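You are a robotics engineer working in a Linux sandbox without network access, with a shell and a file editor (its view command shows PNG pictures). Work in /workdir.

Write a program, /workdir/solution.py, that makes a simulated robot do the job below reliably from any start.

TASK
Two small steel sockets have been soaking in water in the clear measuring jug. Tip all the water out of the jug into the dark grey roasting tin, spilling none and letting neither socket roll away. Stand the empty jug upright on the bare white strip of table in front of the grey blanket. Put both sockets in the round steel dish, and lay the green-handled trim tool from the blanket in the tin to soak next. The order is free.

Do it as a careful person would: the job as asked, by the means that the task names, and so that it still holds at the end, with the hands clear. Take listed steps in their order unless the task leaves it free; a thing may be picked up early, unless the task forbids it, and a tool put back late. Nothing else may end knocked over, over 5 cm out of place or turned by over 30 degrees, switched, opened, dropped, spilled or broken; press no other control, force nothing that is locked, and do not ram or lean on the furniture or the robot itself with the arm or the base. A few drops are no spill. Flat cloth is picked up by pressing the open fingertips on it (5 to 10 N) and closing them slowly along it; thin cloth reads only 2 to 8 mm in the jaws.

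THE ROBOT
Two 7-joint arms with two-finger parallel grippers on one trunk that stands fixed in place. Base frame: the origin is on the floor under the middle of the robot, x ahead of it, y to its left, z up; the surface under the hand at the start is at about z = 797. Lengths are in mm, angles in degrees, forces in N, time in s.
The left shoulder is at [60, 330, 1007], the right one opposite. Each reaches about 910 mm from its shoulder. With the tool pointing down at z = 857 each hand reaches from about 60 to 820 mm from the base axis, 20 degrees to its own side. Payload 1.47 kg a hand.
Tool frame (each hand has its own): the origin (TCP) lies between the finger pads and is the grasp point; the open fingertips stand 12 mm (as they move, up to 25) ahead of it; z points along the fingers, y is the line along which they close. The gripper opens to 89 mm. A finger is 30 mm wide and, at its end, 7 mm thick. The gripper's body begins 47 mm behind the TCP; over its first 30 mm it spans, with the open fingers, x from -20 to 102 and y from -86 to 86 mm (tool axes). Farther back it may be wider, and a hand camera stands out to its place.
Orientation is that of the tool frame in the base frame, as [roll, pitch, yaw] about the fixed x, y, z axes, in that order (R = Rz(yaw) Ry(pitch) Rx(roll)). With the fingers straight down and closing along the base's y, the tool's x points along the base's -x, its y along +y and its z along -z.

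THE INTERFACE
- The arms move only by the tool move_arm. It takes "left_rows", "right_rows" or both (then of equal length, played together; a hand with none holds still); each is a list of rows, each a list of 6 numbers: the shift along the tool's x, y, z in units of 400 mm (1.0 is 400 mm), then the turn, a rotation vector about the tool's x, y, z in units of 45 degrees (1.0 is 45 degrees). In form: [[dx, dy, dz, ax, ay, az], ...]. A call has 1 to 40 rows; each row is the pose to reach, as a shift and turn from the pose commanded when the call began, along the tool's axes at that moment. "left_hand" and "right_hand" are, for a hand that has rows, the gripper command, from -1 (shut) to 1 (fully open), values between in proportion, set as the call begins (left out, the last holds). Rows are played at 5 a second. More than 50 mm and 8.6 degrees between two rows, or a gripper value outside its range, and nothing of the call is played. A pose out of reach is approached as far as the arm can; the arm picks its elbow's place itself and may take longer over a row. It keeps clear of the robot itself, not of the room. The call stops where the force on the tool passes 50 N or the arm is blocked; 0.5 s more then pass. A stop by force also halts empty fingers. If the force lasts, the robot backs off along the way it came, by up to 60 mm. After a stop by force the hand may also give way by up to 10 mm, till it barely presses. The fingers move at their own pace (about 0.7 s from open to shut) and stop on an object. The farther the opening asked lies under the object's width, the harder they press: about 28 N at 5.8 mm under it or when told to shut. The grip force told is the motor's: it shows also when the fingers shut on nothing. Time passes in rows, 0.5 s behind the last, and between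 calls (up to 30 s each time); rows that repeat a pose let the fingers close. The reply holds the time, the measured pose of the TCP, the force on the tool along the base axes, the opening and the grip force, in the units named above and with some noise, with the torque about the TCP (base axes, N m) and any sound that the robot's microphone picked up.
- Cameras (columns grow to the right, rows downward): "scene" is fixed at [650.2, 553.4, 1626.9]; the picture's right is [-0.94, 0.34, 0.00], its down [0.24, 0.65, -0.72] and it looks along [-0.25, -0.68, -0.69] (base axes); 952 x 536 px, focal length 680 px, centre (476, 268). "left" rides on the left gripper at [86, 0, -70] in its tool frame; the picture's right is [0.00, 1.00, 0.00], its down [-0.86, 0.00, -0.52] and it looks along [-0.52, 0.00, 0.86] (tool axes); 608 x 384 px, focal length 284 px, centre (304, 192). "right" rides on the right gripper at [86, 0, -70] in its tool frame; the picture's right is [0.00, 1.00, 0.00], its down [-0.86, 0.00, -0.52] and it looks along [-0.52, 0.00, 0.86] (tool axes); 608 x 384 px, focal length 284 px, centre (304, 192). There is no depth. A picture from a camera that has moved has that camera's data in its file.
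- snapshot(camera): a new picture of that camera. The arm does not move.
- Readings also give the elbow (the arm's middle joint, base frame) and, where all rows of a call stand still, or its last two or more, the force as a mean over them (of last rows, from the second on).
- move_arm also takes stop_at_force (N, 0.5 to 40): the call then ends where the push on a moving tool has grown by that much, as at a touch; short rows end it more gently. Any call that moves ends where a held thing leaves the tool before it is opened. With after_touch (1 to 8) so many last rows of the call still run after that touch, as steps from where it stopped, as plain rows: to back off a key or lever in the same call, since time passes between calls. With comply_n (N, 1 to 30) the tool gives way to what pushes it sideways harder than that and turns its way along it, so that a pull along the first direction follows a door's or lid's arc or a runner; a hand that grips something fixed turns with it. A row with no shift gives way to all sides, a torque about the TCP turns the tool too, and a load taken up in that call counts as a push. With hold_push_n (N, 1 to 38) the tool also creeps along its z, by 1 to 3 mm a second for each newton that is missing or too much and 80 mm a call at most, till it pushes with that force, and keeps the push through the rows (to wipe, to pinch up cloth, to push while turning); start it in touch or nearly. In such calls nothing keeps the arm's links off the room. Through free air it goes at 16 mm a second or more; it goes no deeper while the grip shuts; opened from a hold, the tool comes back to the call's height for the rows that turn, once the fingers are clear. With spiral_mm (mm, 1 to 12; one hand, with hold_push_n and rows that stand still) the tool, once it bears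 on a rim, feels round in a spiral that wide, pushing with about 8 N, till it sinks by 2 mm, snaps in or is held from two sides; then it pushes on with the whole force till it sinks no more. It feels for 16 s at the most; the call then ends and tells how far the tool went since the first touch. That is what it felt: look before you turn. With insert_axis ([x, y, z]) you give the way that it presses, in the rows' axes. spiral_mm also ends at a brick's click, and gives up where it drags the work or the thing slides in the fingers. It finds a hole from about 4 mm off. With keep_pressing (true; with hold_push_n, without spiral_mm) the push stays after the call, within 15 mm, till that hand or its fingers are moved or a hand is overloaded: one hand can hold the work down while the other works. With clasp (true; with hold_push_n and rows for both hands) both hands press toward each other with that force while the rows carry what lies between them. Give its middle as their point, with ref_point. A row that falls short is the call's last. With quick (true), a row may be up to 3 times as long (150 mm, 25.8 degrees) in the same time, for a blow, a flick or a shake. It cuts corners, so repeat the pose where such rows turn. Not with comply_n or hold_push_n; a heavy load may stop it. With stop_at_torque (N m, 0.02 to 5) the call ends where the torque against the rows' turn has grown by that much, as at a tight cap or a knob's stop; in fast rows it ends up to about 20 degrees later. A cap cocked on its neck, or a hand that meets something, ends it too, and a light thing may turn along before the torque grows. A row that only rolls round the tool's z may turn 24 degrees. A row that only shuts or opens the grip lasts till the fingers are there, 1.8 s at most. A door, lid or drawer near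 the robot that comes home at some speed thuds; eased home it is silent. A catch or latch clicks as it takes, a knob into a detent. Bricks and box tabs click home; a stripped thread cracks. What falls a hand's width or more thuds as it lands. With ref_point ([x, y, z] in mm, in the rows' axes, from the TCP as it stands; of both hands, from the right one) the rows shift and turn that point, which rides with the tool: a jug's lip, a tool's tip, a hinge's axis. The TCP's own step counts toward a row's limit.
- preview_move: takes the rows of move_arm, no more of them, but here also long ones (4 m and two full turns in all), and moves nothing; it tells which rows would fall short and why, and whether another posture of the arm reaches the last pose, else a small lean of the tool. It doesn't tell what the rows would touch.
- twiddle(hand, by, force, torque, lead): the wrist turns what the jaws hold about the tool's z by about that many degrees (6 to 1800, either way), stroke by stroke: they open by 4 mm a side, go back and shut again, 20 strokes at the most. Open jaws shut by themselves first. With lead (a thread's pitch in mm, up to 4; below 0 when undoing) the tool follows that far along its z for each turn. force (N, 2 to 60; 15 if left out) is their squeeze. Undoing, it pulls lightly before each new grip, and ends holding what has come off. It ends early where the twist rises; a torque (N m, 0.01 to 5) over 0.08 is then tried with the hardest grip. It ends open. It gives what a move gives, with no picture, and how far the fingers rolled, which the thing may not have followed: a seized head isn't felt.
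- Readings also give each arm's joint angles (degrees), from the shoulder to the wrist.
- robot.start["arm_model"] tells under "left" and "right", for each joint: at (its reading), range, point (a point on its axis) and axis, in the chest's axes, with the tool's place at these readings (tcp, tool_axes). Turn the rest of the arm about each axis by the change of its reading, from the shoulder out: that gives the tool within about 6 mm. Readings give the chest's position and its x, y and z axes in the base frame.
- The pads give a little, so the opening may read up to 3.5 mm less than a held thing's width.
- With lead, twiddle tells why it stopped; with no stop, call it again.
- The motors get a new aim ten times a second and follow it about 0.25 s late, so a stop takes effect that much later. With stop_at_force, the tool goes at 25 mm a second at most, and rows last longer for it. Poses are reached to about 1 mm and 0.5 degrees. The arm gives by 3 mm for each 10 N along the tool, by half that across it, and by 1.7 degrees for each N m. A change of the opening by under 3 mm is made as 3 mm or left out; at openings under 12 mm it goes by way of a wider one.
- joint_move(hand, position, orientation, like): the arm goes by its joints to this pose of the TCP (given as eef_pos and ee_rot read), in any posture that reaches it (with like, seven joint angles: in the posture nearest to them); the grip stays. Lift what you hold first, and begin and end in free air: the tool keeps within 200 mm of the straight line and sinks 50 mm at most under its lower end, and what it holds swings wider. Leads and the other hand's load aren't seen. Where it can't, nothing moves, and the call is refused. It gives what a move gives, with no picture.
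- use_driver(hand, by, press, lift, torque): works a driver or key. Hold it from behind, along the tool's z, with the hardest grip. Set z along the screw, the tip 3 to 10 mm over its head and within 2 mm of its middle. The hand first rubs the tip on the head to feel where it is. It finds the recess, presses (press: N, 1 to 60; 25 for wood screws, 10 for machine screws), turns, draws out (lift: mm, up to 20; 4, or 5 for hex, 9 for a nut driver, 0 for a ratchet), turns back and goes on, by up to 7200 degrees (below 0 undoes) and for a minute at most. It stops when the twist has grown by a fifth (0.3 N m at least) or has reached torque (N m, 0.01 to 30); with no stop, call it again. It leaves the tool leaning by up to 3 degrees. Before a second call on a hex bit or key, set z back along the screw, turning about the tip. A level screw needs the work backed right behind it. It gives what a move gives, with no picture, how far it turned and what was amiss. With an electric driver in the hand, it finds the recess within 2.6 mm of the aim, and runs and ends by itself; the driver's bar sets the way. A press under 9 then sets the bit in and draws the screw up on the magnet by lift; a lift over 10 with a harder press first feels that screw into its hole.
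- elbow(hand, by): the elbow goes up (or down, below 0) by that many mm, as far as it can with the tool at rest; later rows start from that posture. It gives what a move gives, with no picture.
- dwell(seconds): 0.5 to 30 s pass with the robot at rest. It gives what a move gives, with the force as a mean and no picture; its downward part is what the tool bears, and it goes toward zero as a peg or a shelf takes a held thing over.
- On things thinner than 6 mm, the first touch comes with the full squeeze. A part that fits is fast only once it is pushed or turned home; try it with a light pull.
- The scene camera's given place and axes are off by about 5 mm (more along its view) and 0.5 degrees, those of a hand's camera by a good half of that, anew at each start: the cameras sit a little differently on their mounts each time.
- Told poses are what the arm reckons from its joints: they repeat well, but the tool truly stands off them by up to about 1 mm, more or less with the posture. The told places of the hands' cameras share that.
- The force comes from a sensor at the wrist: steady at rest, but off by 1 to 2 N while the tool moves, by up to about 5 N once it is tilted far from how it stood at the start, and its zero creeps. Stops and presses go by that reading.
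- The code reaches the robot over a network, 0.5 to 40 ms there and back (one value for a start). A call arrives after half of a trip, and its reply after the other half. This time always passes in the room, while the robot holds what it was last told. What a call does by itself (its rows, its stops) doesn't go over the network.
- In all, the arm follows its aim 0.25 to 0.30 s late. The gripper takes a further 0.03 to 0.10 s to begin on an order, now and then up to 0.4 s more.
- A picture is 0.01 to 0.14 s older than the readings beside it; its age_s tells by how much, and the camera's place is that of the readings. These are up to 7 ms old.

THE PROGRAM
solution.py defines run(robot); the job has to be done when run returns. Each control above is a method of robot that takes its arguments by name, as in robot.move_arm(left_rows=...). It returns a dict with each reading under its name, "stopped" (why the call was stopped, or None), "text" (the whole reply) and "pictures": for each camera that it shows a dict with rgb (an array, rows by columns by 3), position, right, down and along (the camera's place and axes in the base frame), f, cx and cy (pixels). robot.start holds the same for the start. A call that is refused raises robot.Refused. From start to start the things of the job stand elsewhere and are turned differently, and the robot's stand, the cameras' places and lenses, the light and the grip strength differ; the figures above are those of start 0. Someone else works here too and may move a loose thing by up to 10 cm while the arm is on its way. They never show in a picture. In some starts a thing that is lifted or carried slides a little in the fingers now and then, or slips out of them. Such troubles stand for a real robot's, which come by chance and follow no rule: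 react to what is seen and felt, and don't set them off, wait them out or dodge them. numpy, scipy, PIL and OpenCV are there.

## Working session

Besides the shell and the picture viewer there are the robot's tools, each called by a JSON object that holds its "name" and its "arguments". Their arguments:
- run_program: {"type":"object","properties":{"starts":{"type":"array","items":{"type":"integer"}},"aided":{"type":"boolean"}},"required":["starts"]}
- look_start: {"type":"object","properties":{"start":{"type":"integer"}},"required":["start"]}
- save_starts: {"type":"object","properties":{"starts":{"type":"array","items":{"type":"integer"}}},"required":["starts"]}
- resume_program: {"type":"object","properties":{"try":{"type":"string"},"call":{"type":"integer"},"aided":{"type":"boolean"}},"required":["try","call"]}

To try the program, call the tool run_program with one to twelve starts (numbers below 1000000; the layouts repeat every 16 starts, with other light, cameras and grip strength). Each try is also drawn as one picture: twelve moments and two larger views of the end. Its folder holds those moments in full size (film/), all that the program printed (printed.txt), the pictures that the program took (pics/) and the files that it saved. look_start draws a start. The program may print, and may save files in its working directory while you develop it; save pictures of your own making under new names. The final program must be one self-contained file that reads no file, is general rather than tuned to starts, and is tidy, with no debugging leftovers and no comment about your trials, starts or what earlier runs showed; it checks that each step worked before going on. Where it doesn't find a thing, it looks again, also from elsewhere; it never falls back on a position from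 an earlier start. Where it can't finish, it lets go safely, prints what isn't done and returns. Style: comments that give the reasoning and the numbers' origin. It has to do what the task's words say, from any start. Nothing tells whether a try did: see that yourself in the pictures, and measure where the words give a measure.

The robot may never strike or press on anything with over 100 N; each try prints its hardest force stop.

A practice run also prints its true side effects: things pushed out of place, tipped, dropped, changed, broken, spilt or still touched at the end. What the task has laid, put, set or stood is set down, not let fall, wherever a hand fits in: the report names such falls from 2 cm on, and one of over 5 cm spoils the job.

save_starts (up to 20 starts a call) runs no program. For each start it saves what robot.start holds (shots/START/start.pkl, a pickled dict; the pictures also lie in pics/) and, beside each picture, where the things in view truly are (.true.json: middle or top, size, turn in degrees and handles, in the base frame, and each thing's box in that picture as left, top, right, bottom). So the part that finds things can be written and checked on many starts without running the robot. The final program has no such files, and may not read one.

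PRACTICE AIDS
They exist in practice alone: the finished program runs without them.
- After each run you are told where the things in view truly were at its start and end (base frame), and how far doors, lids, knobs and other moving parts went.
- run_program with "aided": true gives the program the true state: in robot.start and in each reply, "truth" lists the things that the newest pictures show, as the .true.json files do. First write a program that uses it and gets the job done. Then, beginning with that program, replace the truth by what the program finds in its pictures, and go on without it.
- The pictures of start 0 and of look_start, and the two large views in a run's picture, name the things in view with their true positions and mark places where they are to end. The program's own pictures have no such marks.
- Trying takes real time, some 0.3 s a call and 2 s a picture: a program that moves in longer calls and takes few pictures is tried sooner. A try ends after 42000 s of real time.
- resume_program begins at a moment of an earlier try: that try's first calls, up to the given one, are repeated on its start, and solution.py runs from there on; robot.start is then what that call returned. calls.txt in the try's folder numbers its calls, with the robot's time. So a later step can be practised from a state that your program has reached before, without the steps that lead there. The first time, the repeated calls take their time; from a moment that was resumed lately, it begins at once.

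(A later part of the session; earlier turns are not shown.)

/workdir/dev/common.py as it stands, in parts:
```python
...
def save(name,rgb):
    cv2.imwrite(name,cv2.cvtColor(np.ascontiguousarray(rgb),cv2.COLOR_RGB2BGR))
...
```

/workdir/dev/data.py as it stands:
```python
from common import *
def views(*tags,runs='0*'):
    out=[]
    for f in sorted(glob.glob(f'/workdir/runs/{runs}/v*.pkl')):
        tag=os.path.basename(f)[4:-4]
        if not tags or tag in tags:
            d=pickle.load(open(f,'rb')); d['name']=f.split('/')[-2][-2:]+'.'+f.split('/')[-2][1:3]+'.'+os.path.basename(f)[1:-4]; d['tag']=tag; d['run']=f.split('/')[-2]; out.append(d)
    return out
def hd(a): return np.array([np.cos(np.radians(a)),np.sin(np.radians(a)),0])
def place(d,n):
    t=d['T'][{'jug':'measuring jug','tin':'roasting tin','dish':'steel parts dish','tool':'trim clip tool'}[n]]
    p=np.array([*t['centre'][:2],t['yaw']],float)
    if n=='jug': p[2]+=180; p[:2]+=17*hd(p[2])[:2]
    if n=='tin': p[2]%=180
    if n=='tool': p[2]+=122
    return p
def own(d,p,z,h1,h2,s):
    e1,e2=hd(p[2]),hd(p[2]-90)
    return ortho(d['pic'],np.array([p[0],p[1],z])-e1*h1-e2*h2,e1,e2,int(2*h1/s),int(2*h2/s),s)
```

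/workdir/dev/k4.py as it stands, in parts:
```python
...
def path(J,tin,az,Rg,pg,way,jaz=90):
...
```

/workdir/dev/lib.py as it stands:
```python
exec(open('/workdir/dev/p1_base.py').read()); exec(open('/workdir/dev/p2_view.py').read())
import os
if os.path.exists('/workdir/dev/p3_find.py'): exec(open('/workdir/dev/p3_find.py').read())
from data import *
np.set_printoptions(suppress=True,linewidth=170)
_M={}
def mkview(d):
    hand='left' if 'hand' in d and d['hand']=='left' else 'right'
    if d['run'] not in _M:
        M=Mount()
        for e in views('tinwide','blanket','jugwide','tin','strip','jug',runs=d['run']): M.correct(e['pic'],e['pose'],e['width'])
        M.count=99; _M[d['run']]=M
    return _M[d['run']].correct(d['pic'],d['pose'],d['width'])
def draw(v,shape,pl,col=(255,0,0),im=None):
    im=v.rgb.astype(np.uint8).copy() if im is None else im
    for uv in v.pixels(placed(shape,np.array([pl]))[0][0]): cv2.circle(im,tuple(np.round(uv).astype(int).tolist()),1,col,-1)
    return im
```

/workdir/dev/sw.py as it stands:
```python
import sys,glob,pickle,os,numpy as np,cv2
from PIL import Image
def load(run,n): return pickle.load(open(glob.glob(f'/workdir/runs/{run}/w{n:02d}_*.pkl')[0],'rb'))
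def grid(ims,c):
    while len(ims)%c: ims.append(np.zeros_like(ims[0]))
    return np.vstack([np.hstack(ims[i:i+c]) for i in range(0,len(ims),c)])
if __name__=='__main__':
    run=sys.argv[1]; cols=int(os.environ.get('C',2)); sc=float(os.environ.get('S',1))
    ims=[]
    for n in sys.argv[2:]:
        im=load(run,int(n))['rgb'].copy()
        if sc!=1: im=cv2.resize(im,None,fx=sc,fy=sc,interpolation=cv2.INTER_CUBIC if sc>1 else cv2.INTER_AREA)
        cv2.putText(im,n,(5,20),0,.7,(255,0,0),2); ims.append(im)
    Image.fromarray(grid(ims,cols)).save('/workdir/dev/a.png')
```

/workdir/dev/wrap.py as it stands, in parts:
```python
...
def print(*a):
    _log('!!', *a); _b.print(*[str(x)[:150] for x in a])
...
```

View /workdir/runs/020_start241/film.png

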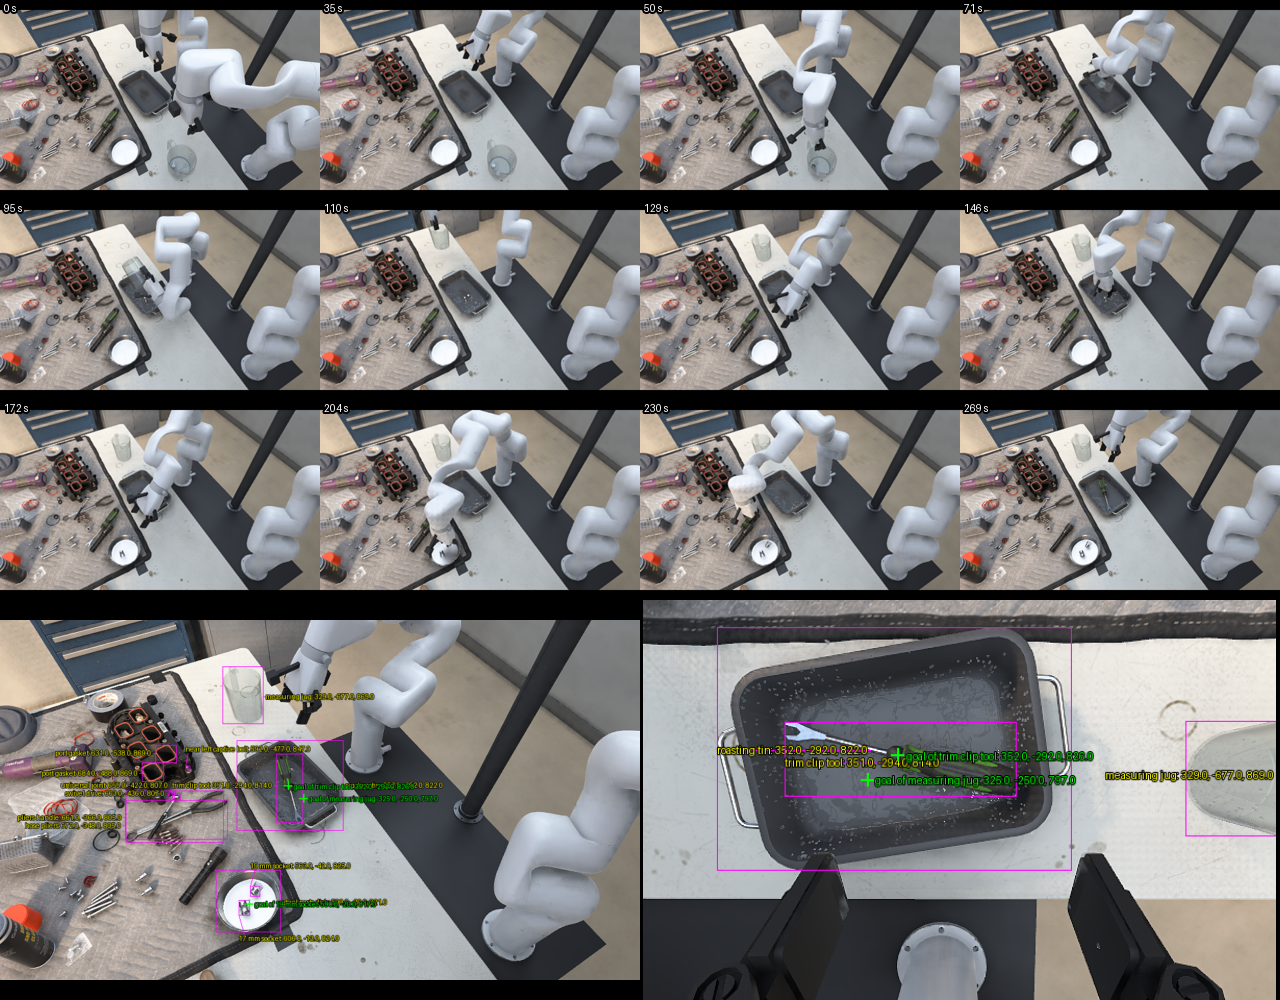

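```bash
cd /workdir; ls runs/020_start241/pics/*.png | xargs -n1 basename | tr '\n' ' '; python - <<'EOF'
import json,glob,numpy as np,cv2
from PIL import Image
def top(path,c,R=210,z=835,cell=0.55):
    j=json.load(open(path.replace('.png','.json')))
    im=np.array(Image.open(path).convert('RGB'))
    e=np.array(j['position']);A=np.array([j['right'],j['down'],j['along']])
    xs=c[0]+np.arange(R*0.72,-R*0.72,-cell);ys=c[1]+np.arange(R,-R,-cell)
    P=np.stack(list(np.meshgrid(xs,ys,indexing='ij'))+[np.full((len(xs),len(ys)),z)],-1)
    d=(P-e)@A.T
    uv=(np.array([j['cx'],j['cy']])+j['f']*d[...,:2]/d[...,2:]).astype(np.float32)
    return cv2.remap(im,uv,None,cv2.INTER_CUBIC),e
fs=sorted(glob.glob('runs/020_start241/pics/*_right.png'))
out=[]
for f in fs:
    j=json.load(open(f.replace('.png','.json')))
    e=np.array(j['position'])
    print(f[-13:],e.round(), {k:v for k,v in j.items() if k not in('position','right','down','along','f','cx','cy')})
EOF
```

```text
000_left.png 000_right.png 000_scene.png 004_right.png 006_right.png 009_right.png 012_right.png 014_right.png 017_right.png 023_right.png 030_right.png 054_right.png 056_right.png 060_right.png 062_right.png 066_right.png 069_right.png 073_right.png 079_right.png 087_right.png 091_right.png 093_right.png 096_right.png 100_right.png 103_right.png 109_right.png 118_right.png 121_right.png 123_right.png 125_right.png 131_right.png 139_right.png 141_right.png 144_right.png 146_right.png 149_right.png 151_right.png 000_right.png [ 262. -180. 1230.] {'age_s': 0.029}
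004_right.png [ 400. -200. 1227.] {'age_s': 0.022}
006_right.png [ 650. -100. 1226.] {'age_s': 0.043}
009_right.png [ 449.  200. 1226.] {'age_s': 0.033}
012_right.png [ 351. -294. 1138.] {'age_s': 0.042}
014_right.png [ 392. -675. 1226.] {'age_s': 0.015}
017_right.png [ 397.  169. 1138.] {'age_s': 0.046}
023_right.png [ 485.   86. 1045.] {'age_s': 0.022}
030_right.png [ 466. -374. 1094.] {'age_s': 0.046}
054_right.png [ 328. -664. 1137.] {'age_s': 0.044}
056_right.png [ 497.  -72. 1088.] {'age_s': 0.032}
060_right.png [ 352. -294. 1137.] {'age_s': 0.029}
062_right.png [ 360. -221. 1057.] {'age_s': 0.031}
066_right.png [ 383. -359. 1056.] {'age_s': 0.021}
069_right.png [ 332. -297. 1057.] {'age_s': 0.028}
073_right.png [ 437. -212.  956.] {'age_s': 0.016}
079_right.png [677.  28. 986.] {'age_s': 0.034}
087_right.png [ 499.  -71. 1087.] {'age_s': 0.034}
091_right.png [ 351. -293. 1137.] {'age_s': 0.02}
093_right.png [ 361. -221. 1057.] {'age_s': 0.039}
096_right.png [ 383. -360. 1058.] {'age_s': 0.028}
100_right.png [ 332. -297. 1056.] {'age_s': 0.026}
103_right.png [ 338. -354.  957.] {'age_s': 0.04}
109_right.png [642.   4. 986.] {'age_s': 0.016}
118_right.png [ 500.  -72. 1087.] {'age_s': 0.015}
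121_right.png [ 352. -293. 1137.] {'age_s': 0.035}
123_right.png [ 582. -243. 1136.] {'age_s': 0.047}
125_right.png [ 655. -192.  958.] {'age_s': 0.016}
131_right.png [ 358. -272. 1001.] {'age_s': 0.038}
139_right.png [ 352. -293. 1136.] {'age_s': 0.014}
141_right.png [ 336. -356. 1137.] {'age_s': 0.033}
144_right.png [ 328. -664. 1137.] {'age_s': 0.041}
146_right.png [ 499.  -71. 1087.] {'age_s': 0.029}
149_right.png [ 351. -293. 1137.] {'age_s': 0.016}
151_right.png [ 338. -357. 1137.] {'age_s': 0.024}
```

```bash
cd /workdir; cat > dev/s1.py <<'EOF'
import json,glob,sys,numpy as np,cv2
from PIL import Image
def top(path,c,R=215,z=830,cell=0.62):
    j=json.load(open(path.replace('.png','.json')))
    im=np.array(Image.open(path).convert('RGB'))
    e=np.array(j['position']);A=np.array([j['right'],j['down'],j['along']])
    xs=c[0]+np.arange(R*0.7,-R*0.7,-cell);ys=c[1]+np.arange(R,-R,-cell)
    P=np.stack(list(np.meshgrid(xs,ys,indexing='ij'))+[np.full((len(xs),len(ys)),z)],-1)
    d=(P-e)@A.T
    uv=(np.array([j['cx'],j['cy']])+j['f']*d[...,:2]/d[...,2:]).astype(np.float32)
    return cv2.remap(im,uv,None,cv2.INTER_CUBIC)
run=sys.argv[1]; c=eval(sys.argv[2]); ids=sys.argv[3:]
out=[]
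for i in ids:
    t=top(f'runs/{run}/pics/{i}_right.png',c).copy(); cv2.putText(t,i,(5,20),0,0.7,(255,255,0),2); out.append(t)
if len(out)%2: out.append(out[0]*0)
Image.fromarray(np.vstack([np.hstack(out[i:i+2]) for i in range(0,len(out),2)])).save('dev/a.png')
EOF
python dev/s1.py 020_start241 "(352,-292)" 012 060 091 121 139 149
```

```text
(no output)
```

View /workdir/dev/a.png

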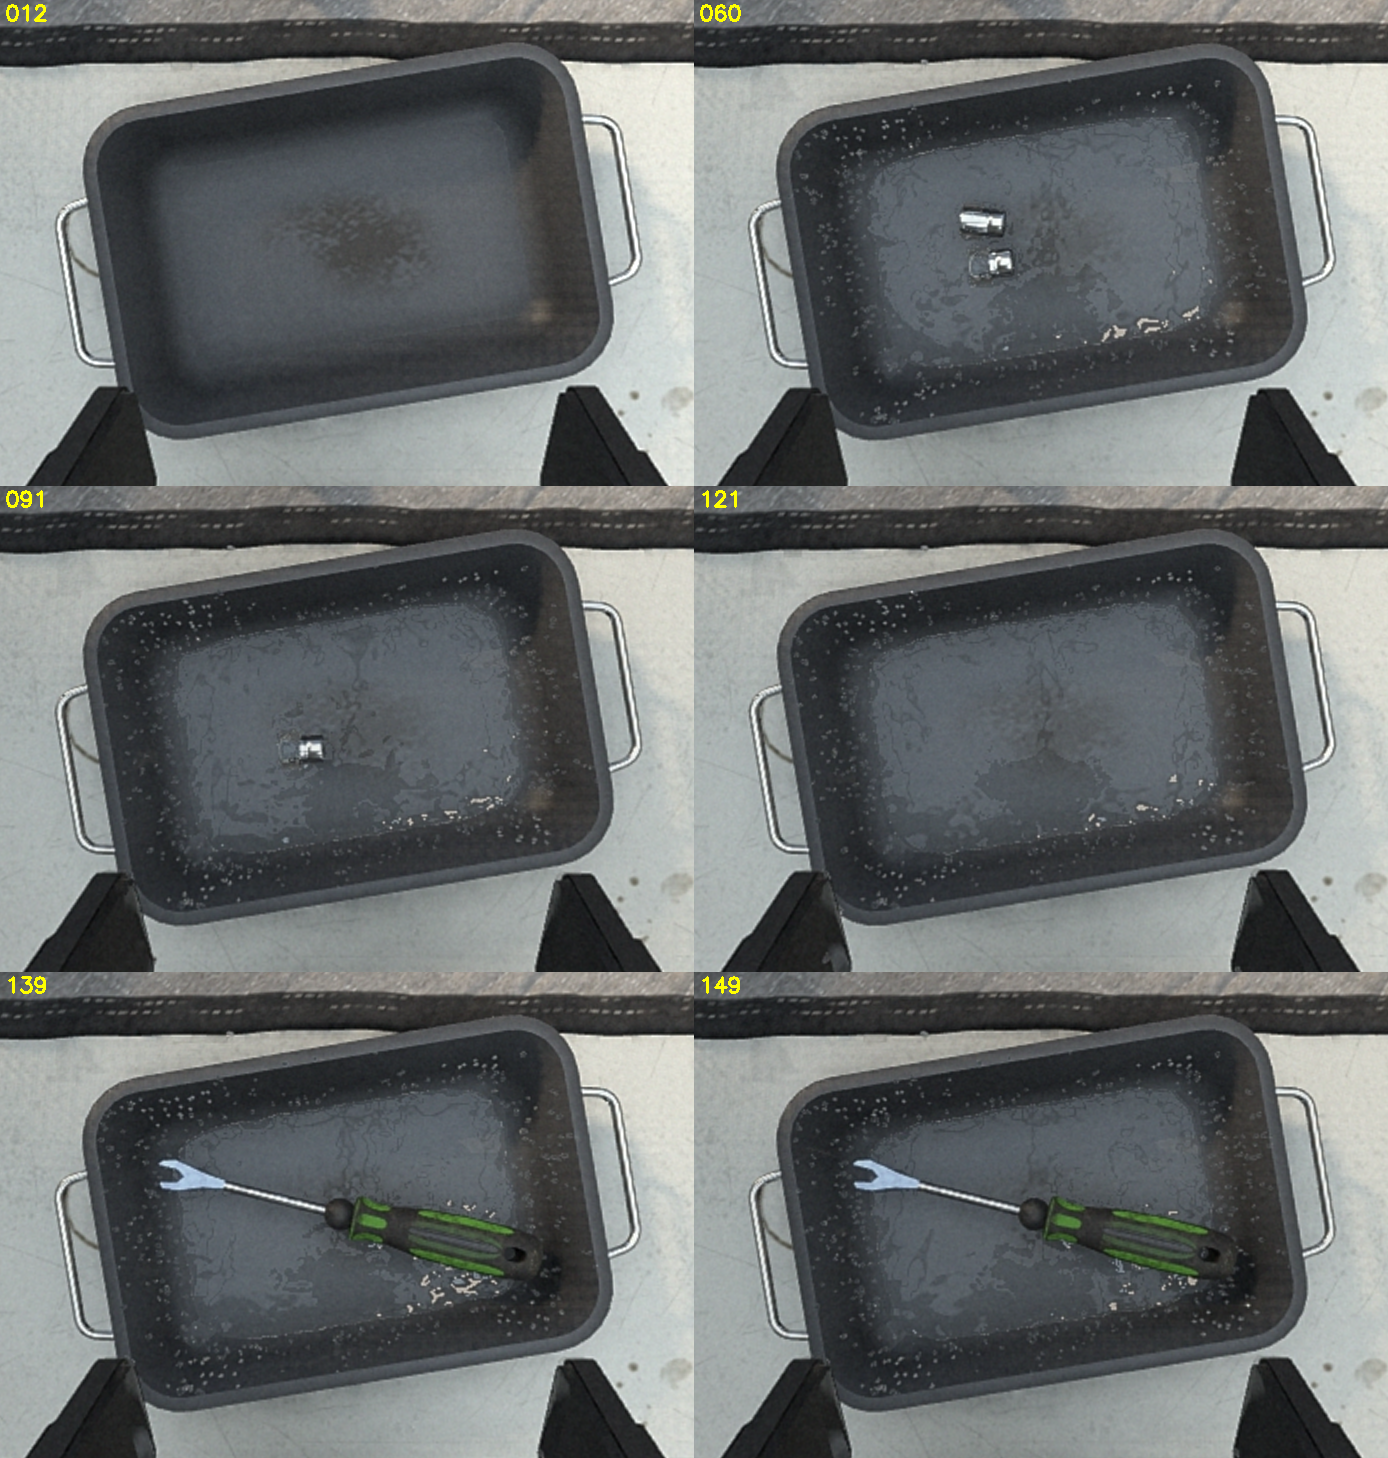

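```bash
cd /workdir; cat > dev/s2.py <<'EOF'
import json,glob,sys,numpy as np,cv2
from PIL import Image
def top(path,c,R=300,z=797,cell=0.87):
    j=json.load(open(path.replace('.png','.json')))
    im=np.array(Image.open(path).convert('RGB'))
    e=np.array(j['position']);A=np.array([j['right'],j['down'],j['along']])
    xs=c[0]+np.arange(R*0.7,-R*0.6,-cell);ys=c[1]+np.arange(R,-R,-cell)
    P=np.stack(list(np.meshgrid(xs,ys,indexing='ij'))+[np.full((len(xs),len(ys)),z)],-1)
    d=(P-e)@A.T
    uv=(np.array([j['cx'],j['cy']])+j['f']*d[...,:2]/d[...,2:]).astype(np.float32)
    return cv2.remap(im,uv,None,cv2.INTER_CUBIC).astype(np.float32).mean(2)
run=sys.argv[1]; c=eval(sys.argv[2]); ids=sys.argv[3:]
ref=top(f'runs/{run}/pics/{ids[0]}_right.png',c)
out=[]
for i in ids[1:]:
    t=top(f'runs/{run}/pics/{i}_right.png',c)
    W=np.eye(3,dtype=np.float32)
    try:
        _,W=cv2.findTransformECC(ref,t,W,cv2.MOTION_HOMOGRAPHY,(3,50,1e-5),None,5)
        t=cv2.warpPerspective(t,W,t.shape[::-1],flags=cv2.INTER_CUBIC+cv2.WARP_INVERSE_MAP)
    except Exception as e: print(e)
    d=cv2.GaussianBlur(t-ref,(0,0),0.9); d-=cv2.GaussianBlur(d,(0,0),6)
    o=np.uint8(np.clip(128+d*12,0,255)); o=cv2.cvtColor(o,cv2.COLOR_GRAY2RGB)
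    cv2.putText(o,i,(5,20),0,0.7,(255,255,0),2); out.append(o)
if len(out)%2: out.append(out[0]*0)
Image.fromarray(np.vstack([np.hstack(out[i:i+2]) for i in range(0,len(out),2)])).save('dev/a.png')
EOF
python dev/s2.py 020_start241 "(352,-292)" 012 060 091 121 139 149
```

```text
(no output)
```

View /workdir/dev/a.png

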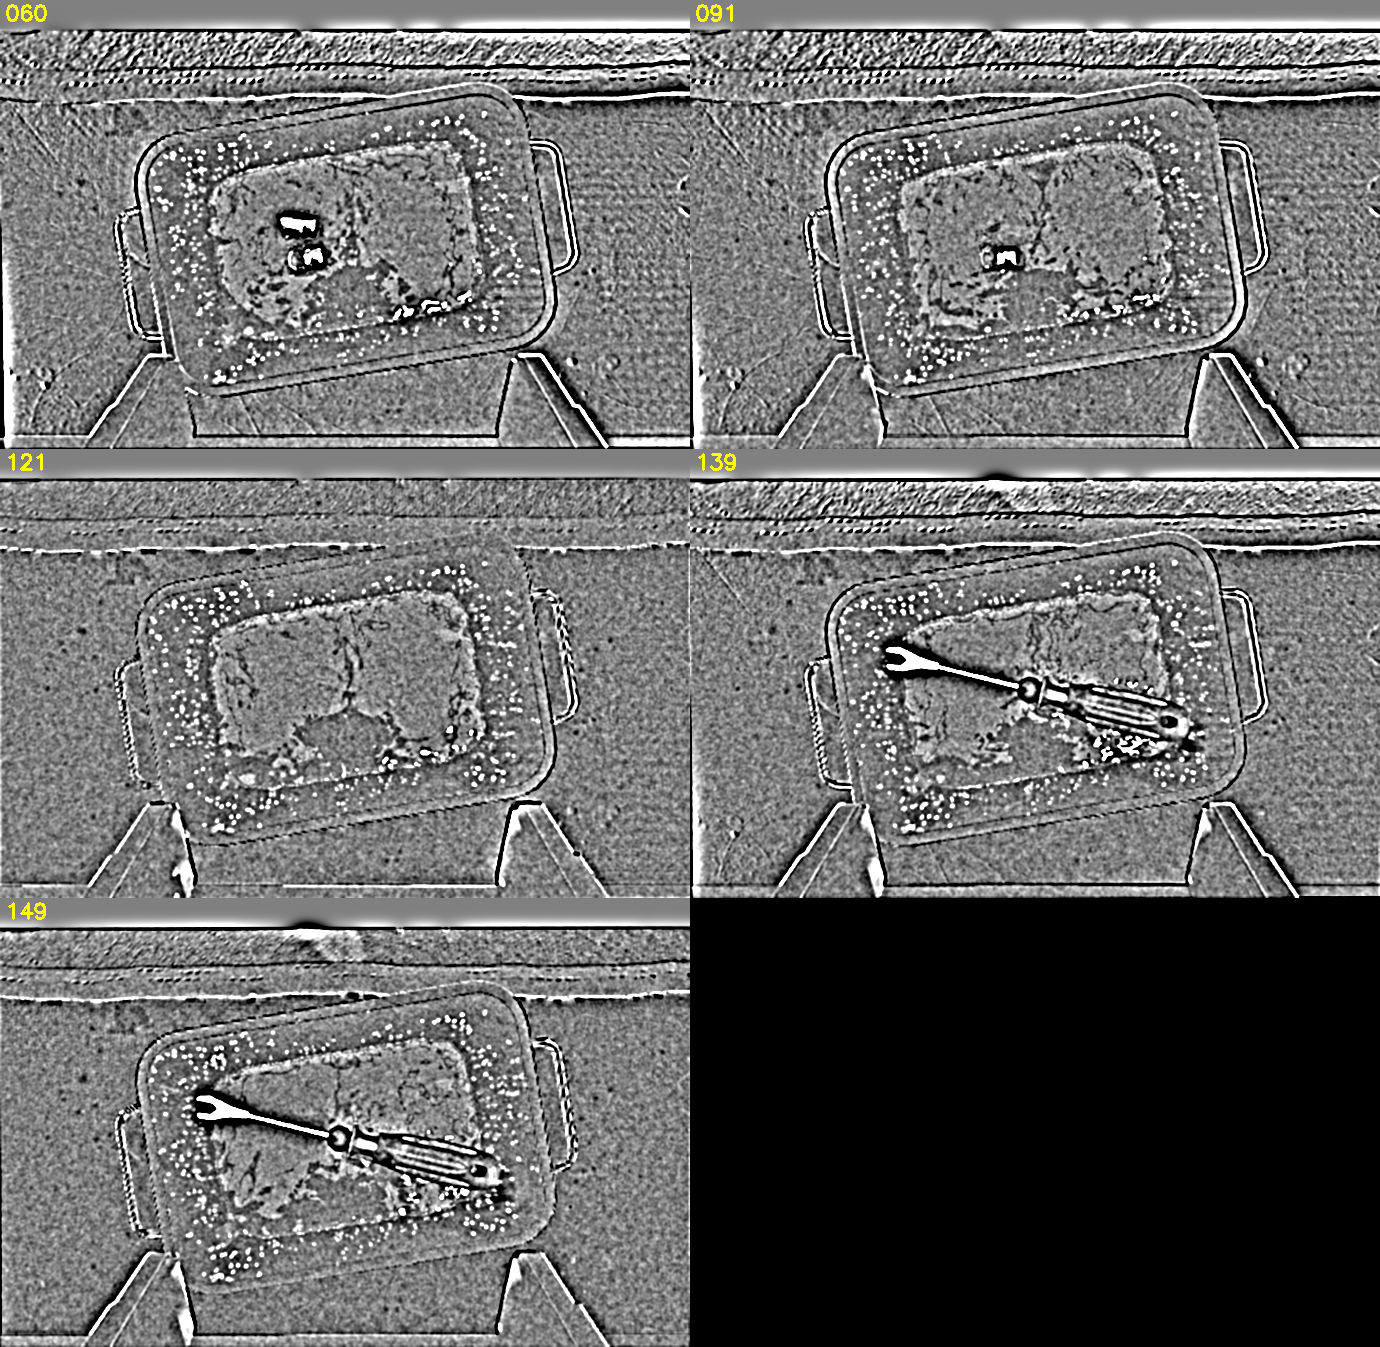

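```bash
cd /workdir; cat dev/x_pour.py; echo ------; cat dev/spots.py; echo ------; cat dev/spots2.py; for r in runs/013* runs/012*; do echo $r; head -5 $r/printed.txt; done
```

```text
import os as _os
_start = int(_os.getcwd().split('start')[-1]) if 'start' in _os.getcwd() else 35
#            ahead slack clear water-deg/row socket-deg/row
_V = {35: (45, 11, 12, 1.25, .6), 51: (56, 5, 8, 1.25, .6), 67: (56, 5, 8, .4, .6), 83: (56, 5, 8, .22, .6), 99: (45, 11, 12, .4, .6),
      115: (56, 5, 8, .4, .6), 131: (56, 5, 8, .7, .6), 147: (56, 5, 8, 1.25, .6)}[_start]
def jug_tipped(tin, toward, tilt, ahead, clear):
    body = np.array([p for h in np.linspace(-SLIDE, 145, 12) for p in circle(50 + max(h, 0) / 14.5, h)] + [JUG_LIP])
    rot = turn(heading(toward + 90), tilt) @ turn(Z, toward)
    lip = at(tin, 0) + heading(toward) * ahead
    points = (body - JUG_LIP) @ rot.T + lip
    wall = np.clip(TABLE + 50 + 2 * box_distance(*local(tin, points), (138 - _V[1], 92 - _V[1]), 30), TIN_FLOOR, TABLE + 50)
    return jug_held(lip + Z * (wall + clear - points[:, 2]).max() - rot @ JUG_LIP, rot)
def pouring_ways(tin):
    for toward in wrap(tin[2] - 90, 180) + 90 + np.array([0, -12, 12, -180]):
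        down = [jug_tipped(tin, toward, tilt, np.interp(tilt, [88, 100], [_V[0], -25]),
                           np.interp(tilt, [0, 35, 55, 78, 88, 106, 118], [55, 15, _V[2], _V[2], 12, 12, 50])) for tilt in TILTS]
        up = [jug_tipped(tin, toward, tilt, 0, 40) for tilt in (100, 80, 60, 40, 20)]
        yield [(down[0][0] + [15, 0, 40], down[0][1]), *down, *up, down[0]]
def _pour(self, arm, unloaded):
    print('FULL', unloaded - arm.weight())
    way = self.bring(arm, TIN, pouring_ways)
    tipping, righting = way[1:1 + len(TILTS)], way[1 + len(TILTS):]
    _log('LIP', [(t, round((p + r @ JUG_HAND.T @ (JUG_LIP - JUG_GRIP))[2] - 800)) for t, (p, r) in zip(TILTS, tipping)])
    for first, last, degrees in ((0, 45, 3), (55, 55, 1.5), (62, 88, _V[3]), (94, 100, 1), (106, 106, _V[4]), (112, 118, 1)):
        arm.move(*tipping[TILTS.index(first):TILTS.index(last) + 1], step=12, degrees=degrees)
        _log('tilt', last, arm.reading('contact_force'), arm.reading('torque'))
    self.rig.call("dwell", seconds=2)
    self.pours += 1
    arm.move(*righting, step=25, degrees=6)
    print('LEFT', unloaded - arm.weight())
    self.empty = True
Job.pour = _pour
def run(robot):
    print('VARIANT', _start, _V)
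    job = Job(robot); job.attempt(job.survey)
    tin, _ = job.find(TIN); tin[2] = wrap(tin[2] - 90, 180) + 90
    def rounds():
        for u, v in ((-210, -150), (-210, 70), (210, 70), (210, -150)):
            t = beside(tin, u * .7, v * .6, 0); job.look(t, TABLE + 320, beside(tin, u, v, 0) - t)
    rounds(); print('TIN', tin)
    def once():
        job.jug_step(); return True
    job.attempt(once)
    rounds()
------
from lib import *
import sw,sys
from PIL import Image
def spots(A,B,tin,half=(190,300),others=()):
    pts=lattice(tin[0]-span(half[0],1),tin[1]-span(half[1],1),[TABLE])[:,:,0]
    a,b=[blur(V.sample(V.light,pts),.8) for V in (A,B)]
    ok=(A.sample(A.clear,pts)>.99)&(B.sample(B.clear,pts)>.99)&(np.minimum(a,b)>np.percentile(a,85)-.55)
    # table hidden behind the rim
    k=(A.eye[2]-TABLE-50)/(A.eye[2]-TABLE); rim=A.eye+(pts-A.eye)*k
    u,v=local(tin,rim); ok&=(TIN.distance(tin,rim)>3)&~((np.abs(v)<50)&(np.abs(u)<175)&(np.abs(u)>163))
    w=np.eye(2,3,dtype=np.float32)
    try:
        hp=lambda x:x-blur(x,6)
        m=ndimage.binary_erosion(ok,iterations=12)
        _,w=cv2.findTransformECC(hp(a),hp(b),w,cv2.MOTION_AFFINE,(3,50,1e-5),np.uint8(m),3); b=cv2.warpAffine(b,w,b.shape[::-1],flags=cv2.INTER_LINEAR+cv2.WARP_INVERSE_MAP)
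    except Exception as e: print('ecc')
    ok=ndimage.binary_erosion(ok,iterations=3)
    d=np.where(ok,b-a,np.median((b-a)[ok])); d-=cv2.medianBlur(np.uint8(np.clip(128+(d-np.median(d))*600,0,255)),31)/600.-128/600+np.median(d)
    d=blur(np.float32(d*ok),1.5)
    lab,n=ndimage.label(d<-.014); out=[]
    im=np.dstack([np.uint8(np.clip(128+d*2500,0,255))*ok]*3).copy()
    for k in range(1,n+1):
        m=lab==k
        if 6<m.sum()<600 and d[ndimage.binary_dilation(m,iterations=4)].max()<.016:
            y,x=np.argwhere(m).mean(0); out.append((*np.round(local(tin,pts[int(y),int(x)])),-d[m].sum())); cv2.circle(im,(int(x),int(y)),9,(255,0,0),1)
    return out,im
if __name__=='__main__':
  ims=[]; L=[]
  for r in sorted(glob.glob('../runs/00[89]*')):
    r=r.split('/')[-1]; a=views('tin',runs=r); b=views('tinend',runs=r)
    if a and b: L.append((r,View(a[0]['pic']),View(b[0]['pic']),place(a[0],'tin')))
  for b in (10,32): L.append((f'25.{b}',View(sw.load('010_start25',3)),View(sw.load('010_start25',b)),np.array((344,-82,84.))))
  for r,A,B,t in L:
    o,im=spots(A,B,t,(170,260)); print(r,len(o),round(sum(x[2] for x in o),1)); cv2.putText(im,r,(3,15),0,.5,(255,0,0),1); ims.append(im)
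  Image.fromarray(sw.grid(ims,3)).save('a.png')
------
from lib import *
import sw,sys
from PIL import Image
def dmap(A,B,tin,pts):
    a,b=[blur(V.sample(V.light,pts),.7) for V in (A,B)]
    ok=(A.sample(A.clear,pts)>.99)&(B.sample(B.clear,pts)>.99)
    ok&=(np.minimum(a,b)>np.percentile(a[ok],85)-.6)&(np.abs(blur(a-b,4)-np.median((a-b)[ok]))<.1)
    for h,s in ((50,0),(25,-12),(0,-24)):
        k=(A.eye[2]-TABLE-h)/(A.eye[2]-TABLE); ok&=TIN.distance(tin,A.eye+(pts-A.eye)*k)>s+3
    k=(A.eye[2]-TABLE-47)/(A.eye[2]-TABLE); u,v=local(tin,A.eye+(pts-A.eye)*k)
    ok&=~((np.abs(box_distance(u,v,(167,44),12))<5)&(np.abs(u)>140))
    ok&=np.linalg.norm(pts-A.eye,axis=-1)<450
    w=np.eye(2,3,dtype=np.float32); hp=lambda x:x-blur(x,6)
    try:
        _,w=cv2.findTransformECC(hp(a),hp(b),w,cv2.MOTION_AFFINE,(3,50,1e-5),np.uint8(ndimage.binary_erosion(ok,iterations=12)),3); b=cv2.warpAffine(b,w,b.shape[::-1],flags=cv2.INTER_LINEAR+cv2.WARP_INVERSE_MAP)
    except Exception as e: pass
    ok=ndimage.binary_erosion(ok,iterations=2); m=np.median((b-a)[ok])
    d=np.where(ok,b-a-m,0); d-=cv2.medianBlur(np.uint8(np.clip(128+d*800,0,255)),41)/800.-128/800
    return d*ok,ok
def wet(run,pairs,tin,name):
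    pts=beside(tin,0,0,TABLE)+lattice(-span(170,1),-span(255,1),[0])[:,:,0]@turn(Z,tin[2]-90).T
    D=[dmap(View(sw.load(run,a)),View(sw.load(run,b)),tin,pts) for a,b in pairs]
    n=sum(o.astype(float) for _,o in D); d=blur(np.float32(sum(d for d,_ in D)/np.maximum(n,1)),1.2)
    im=np.dstack([np.uint8(np.clip(170+d*2200,0,255))*(n>0)]*3).copy()
    lab,k=ndimage.label(d<-.025); tot=cnt=0
    for i in range(1,k+1):
        m=lab==i
        if 9<m.sum()<900 and d[ndimage.binary_dilation(m,iterations=4)].max()<.02: tot+=m.sum(); cnt+=1; y,x=np.argwhere(m).mean(0); cv2.circle(im,(int(x),int(y)),10,(255,0,0),1)
    cv2.putText(im,f'{name} n{cnt} a{tot}',(140,170),0,.5,(255,255,0),1); print(name,cnt,tot); return im
if __name__=='__main__':
    ims=[]
    for s,name in ((35,'high 6'),(99,'high 2'),(51,'low 6'),(147,'low 6'),(131,'low 3.5'),(67,'low 2'),(115,'low 2'),(83,'low 1')):
        run=f'012_start{s}'; ns=[int(f.split('/')[-1][1:3]) for f in sorted(glob.glob(f'../runs/{run}/w*rounds*'))]
        ims.append(wet(run,list(zip(ns[:4],ns[4:])),np.array([393,-92,97.]),f'{s} {name}'))
    Image.fromarray(sw.grid(ims,3)).save('a.png')
runs/013_start160
FULL 3.2
At 116 s: forced put back
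FULL 3.7
FULL 3.1
FULL 3.3
runs/013_start162
FULL 3.4
At 117 s: forced put back
FULL 3.5999999999999996
FULL 3.6
FULL 3.3
runs/013_start165
FULL 3.3
At 117 s: forced put back
FULL 3.2
FULL 3.0999999999999996
FULL 3.3
runs/013_start166
FULL 3.1
At 122 s: forced put back
FULL 3.4
FULL 3.4
FULL 3.1
runs/012_start115
VARIANT 115 (56, 5, 8, 0.4, 0.6)
TIN [391.9 -92.5  97.2]
FULL 3.4
LEFT 2.0
runs/012_start131
VARIANT 131 (56, 5, 8, 0.7, 0.6)
TIN [392.2 -94.1  97.2]
FULL 3.2
LEFT 1.8
runs/012_start147
VARIANT 147 (56, 5, 8, 1.25, 0.6)
TIN [392.5 -92.5  97.2]
FULL 3.3000000000000003
LEFT 1.4
runs/012_start35
VARIANT 35 (45, 11, 12, 1.25, 0.6)
TIN [393.4 -92.2  96.9]
FULL 3.4
LEFT 1.7
runs/012_start51
VARIANT 51 (56, 5, 8, 1.25, 0.6)
TIN [392.8 -90.9  97.2]
FULL 3.3000000000000003
LEFT 1.5
runs/012_start67
VARIANT 67 (56, 5, 8, 0.4, 0.6)
TIN [393.1 -91.6  97.5]
FULL 3.4000000000000004
LEFT 1.5
runs/012_start83
VARIANT 83 (56, 5, 8, 0.22, 0.6)
TIN [393.1 -93.1  97.5]
FULL 3.3000000000000003
LEFT 1.5
runs/012_start99
VARIANT 99 (45, 11, 12, 0.4, 0.6)
TIN [393.1 -92.8  97.5]
FULL 3.5
LEFT 1.9000000000000001
```

```bash
cd /workdir/dev; python spots2.py; cat lib.py sw.py; ls ../runs/014_start176 | tr '\n' ' '
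```

```text
35 high 6 17 626
99 high 2 15 571
51 low 6 7 375
147 low 6 16 466
131 low 3.5 14 499
67 low 2 8 307
115 low 2 10 277
83 low 1 20 739
exec(open('/workdir/dev/p1_base.py').read()); exec(open('/workdir/dev/p2_view.py').read())
import os
if os.path.exists('/workdir/dev/p3_find.py'): exec(open('/workdir/dev/p3_find.py').read())
from data import *
np.set_printoptions(suppress=True,linewidth=170)
_M={}
def mkview(d):
    hand='left' if 'hand' in d and d['hand']=='left' else 'right'
    if d['run'] not in _M:
        M=Mount()
        for e in views('tinwide','blanket','jugwide','tin','strip','jug',runs=d['run']): M.correct(e['pic'],e['pose'],e['width'])
        M.count=99; _M[d['run']]=M
    return _M[d['run']].correct(d['pic'],d['pose'],d['width'])
def draw(v,shape,pl,col=(255,0,0),im=None):
    im=v.rgb.astype(np.uint8).copy() if im is None else im
    for uv in v.pixels(placed(shape,np.array([pl]))[0][0]): cv2.circle(im,tuple(np.round(uv).astype(int).tolist()),1,col,-1)
    return im
import sys,glob,pickle,os,numpy as np,cv2
from PIL import Image
def load(run,n): return pickle.load(open(glob.glob(f'/workdir/runs/{run}/w{n:02d}_*.pkl')[0],'rb'))
def grid(ims,c):
    while len(ims)%c: ims.append(np.zeros_like(ims[0]))
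    return np.vstack([np.hstack(ims[i:i+c]) for i in range(0,len(ims),c)])
if __name__=='__main__':
    run=sys.argv[1]; cols=int(os.environ.get('C',2)); sc=float(os.environ.get('S',1))
    ims=[]
    for n in sys.argv[2:]:
        im=load(run,int(n))['rgb'].copy()
        if sc!=1: im=cv2.resize(im,None,fx=sc,fy=sc,interpolation=cv2.INTER_CUBIC if sc>1 else cv2.INTER_AREA)
        cv2.putText(im,n,(5,20),0,.7,(255,0,0),2); ims.append(im)
    Image.fromarray(grid(ims,cols)).save('/workdir/dev/a.png')
calls.txt film film.png log.txt pics printed.txt solution.py w00_survey.pkl w01_survey.pkl w02_survey.pkl w03_find-jug_step.pkl w04_free_spots-jug_step.pkl w05_find-jug_step.pkl w06_confirm-jug_step.pkl w07_bring-pour.pkl w08_find-jug_step.pkl w09_find-socket_step.pkl w10_find-next_socket.pkl w11_close_look-next_socket.pkl w12_close_look-next_socket.pkl w13_close_look-next_socket.pkl w14_socket_step.pkl w15_bring-socket_step.pkl w16_find-socket_step.pkl w17_find-next_socket.pkl w18_close_look-next_socket.pkl w19_close_look-next_socket.pkl w20_close_look-next_socket.pkl w21_socket_step.pkl w22_bring-socket_step.pkl w23_find-socket_step.pkl w24_find-tool_step.pkl w25_find-tool_step.pkl w26_confirm-tool_step.pkl w27_bring-tool_step.pkl w28_find-tool_step.pkl w29_find-tool_step.pkl w30_find-jug_step.pkl w31_find-socket_step.pkl w32_find-tool_step.pkl w33_find-tool_step.pkl 
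```

View /workdir/dev/a.png

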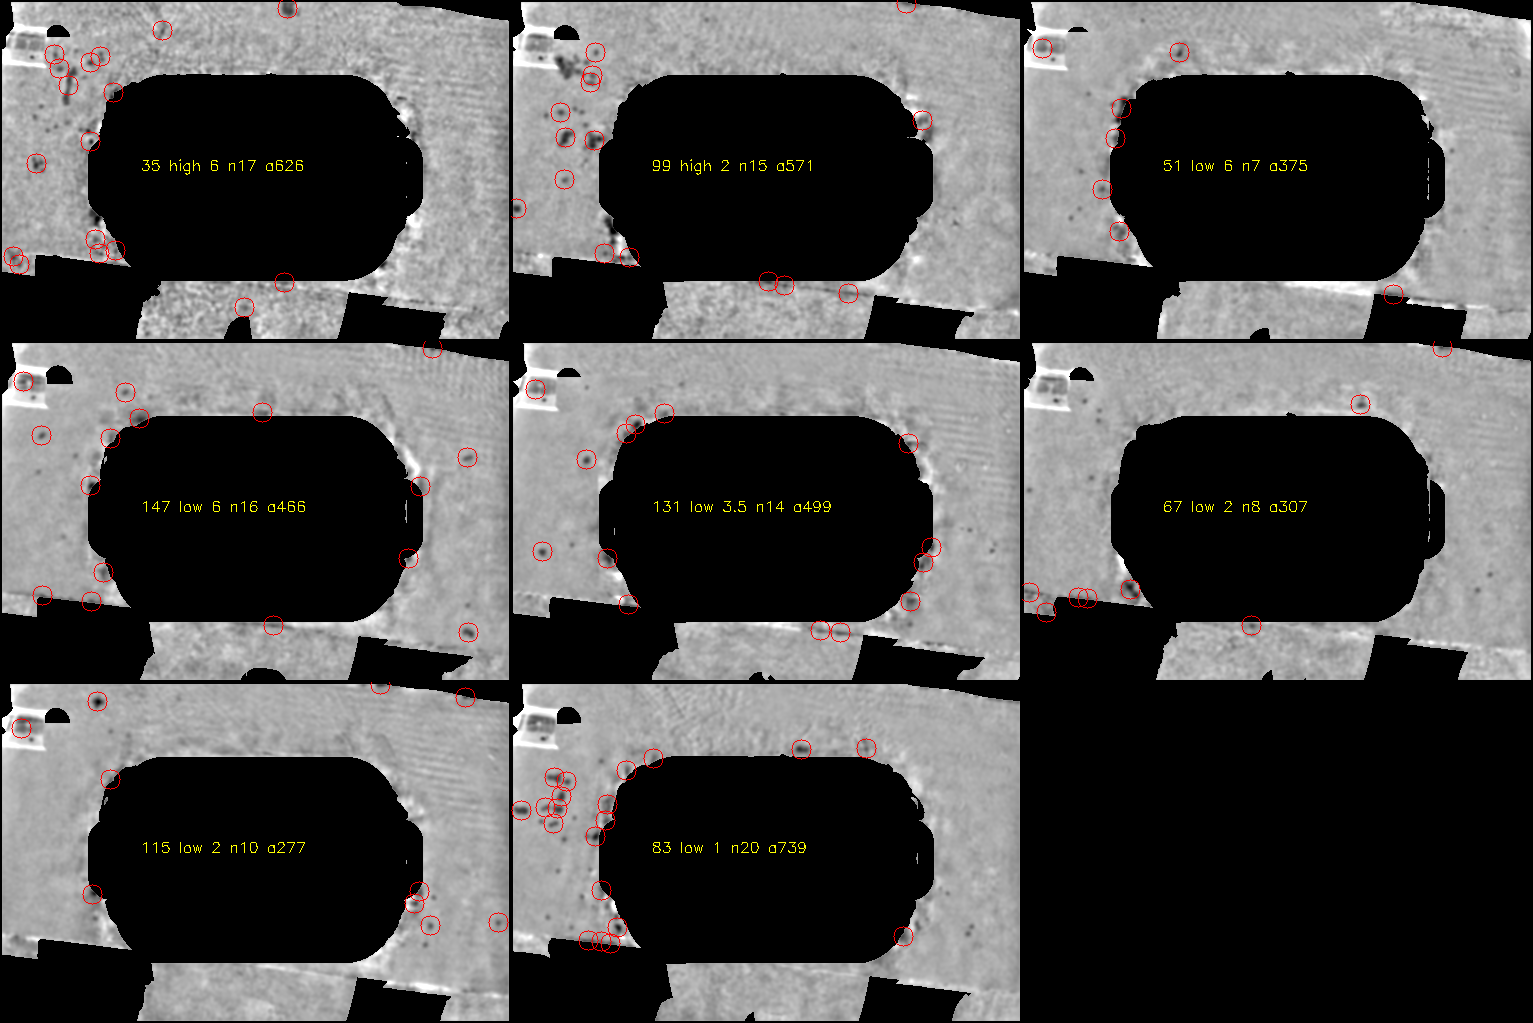

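```bash
cd /workdir; python - <<'EOF'
import numpy as np,cv2
from PIL import Image
r='runs/020_start241/pics/'
def L(n,box,s):
    im=np.array(Image.open(r+n+'_right.png').convert('RGB'))[box[1]:box[3],box[0]:box[2]]
    im=cv2.resize(im,None,fx=s,fy=s,interpolation=cv2.INTER_CUBIC); cv2.putText(im,n,(5,20),0,.7,(255,0,0),2); return im
ims=[L('054',(180,60,430,260),2.8),L('144',(180,60,430,260),2.8),L('056',(180,60,430,260),2.8),L('146',(180,60,430,260),2.8)]
Image.fromarray(np.vstack([np.hstack(ims[:2]),np.hstack(ims[2:])])).save('dev/a.png')
EOF
```

```text
(no output)
```

View /workdir/dev/a.png

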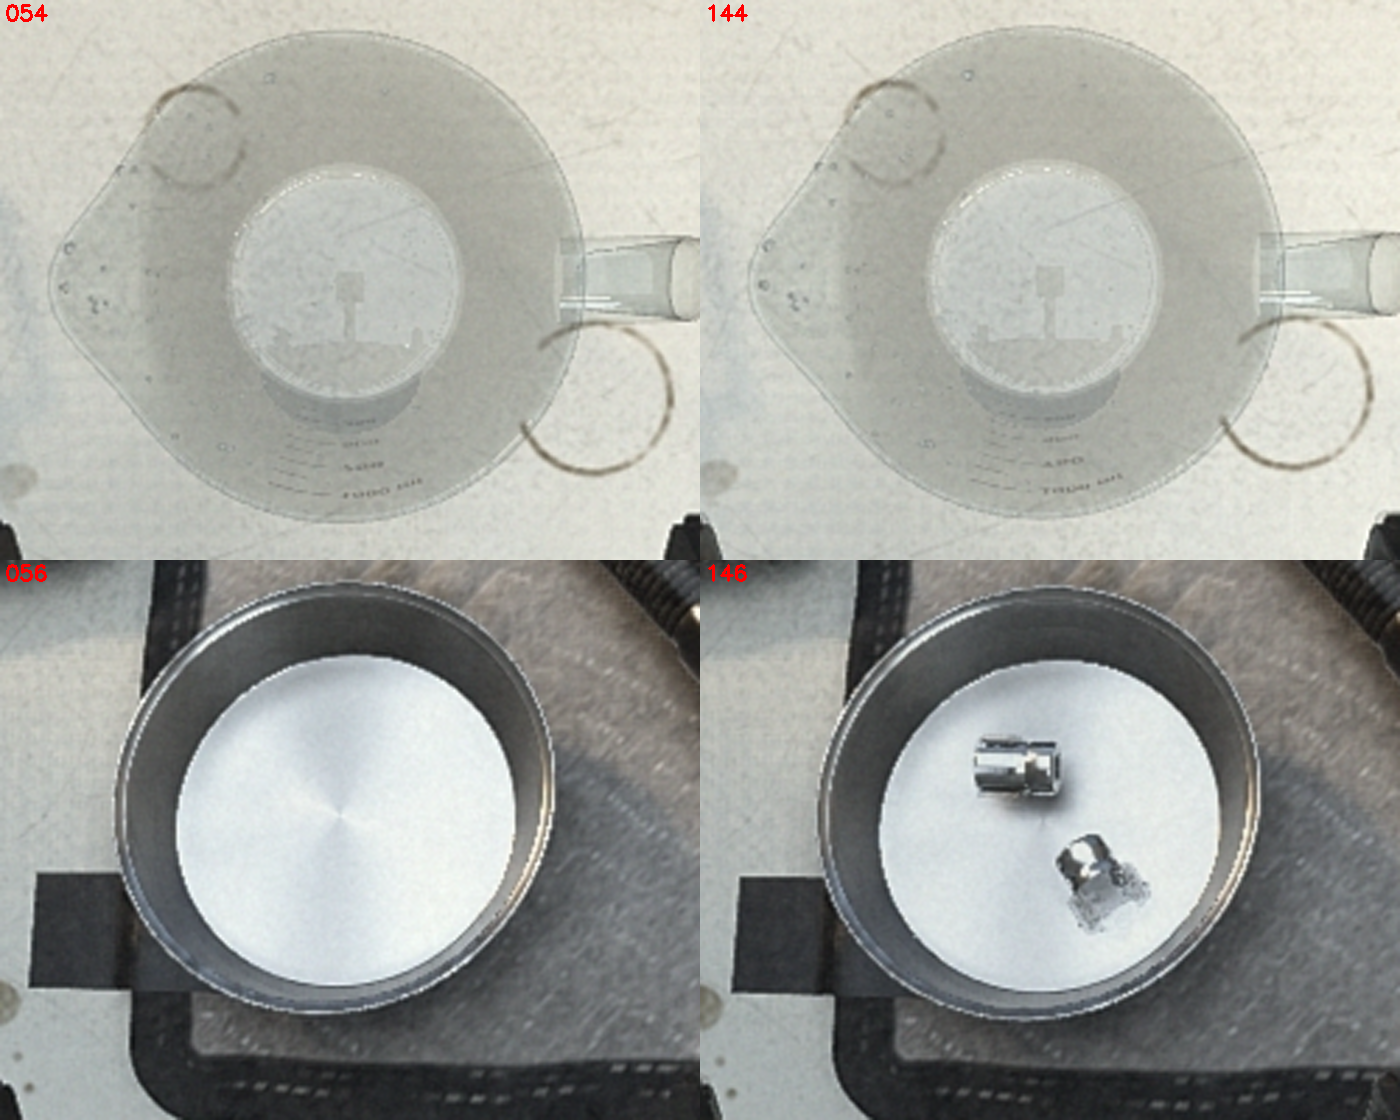

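```bash
cd /workdir; cat > dev/s3.py <<'EOF'
import json,glob,sys,numpy as np,cv2
from PIL import Image
def top(path,c,R,z,cell):
    j=json.load(open(path.replace('.png','.json')))
    im=np.array(Image.open(path).convert('RGB'))
    e=np.array(j['position']);A=np.array([j['right'],j['down'],j['along']])
    xs=c[0]+np.arange(R,-R,-cell);ys=c[1]+np.arange(R,-R,-cell)
    P=np.stack(list(np.meshgrid(xs,ys,indexing='ij'))+[np.full((len(xs),len(ys)),z)],-1)
    d=(P-e)@A.T
    uv=(np.array([j['cx'],j['cy']])+j['f']*d[...,:2]/d[...,2:]).astype(np.float32)
    return cv2.remap(im,uv,None,cv2.INTER_CUBIC)
if __name__=='__main__':
    r='runs/020_start241/pics/'
    out=[]
    for n,c,z in (('062',(355,-245),812),('066',(355,-245),812),('069',(355,-245),812),('073',(355,-245),812),('096',(355,-245),812),('103',(355,-245),812),('109',(620,-20),830),('118',(610,-20),824),('146',(610,-20),824)):
        t=top(r+n+'_right.png',c,50,z,0.22).copy(); cv2.putText(t,n,(5,20),0,.7,(255,0,0),2); out.append(t)
    Image.fromarray(np.vstack([np.hstack(out[i:i+3]) for i in (0,3,6)])).save('dev/a.png')
EOF
python dev/s3.py
```

```text
(no output)
```

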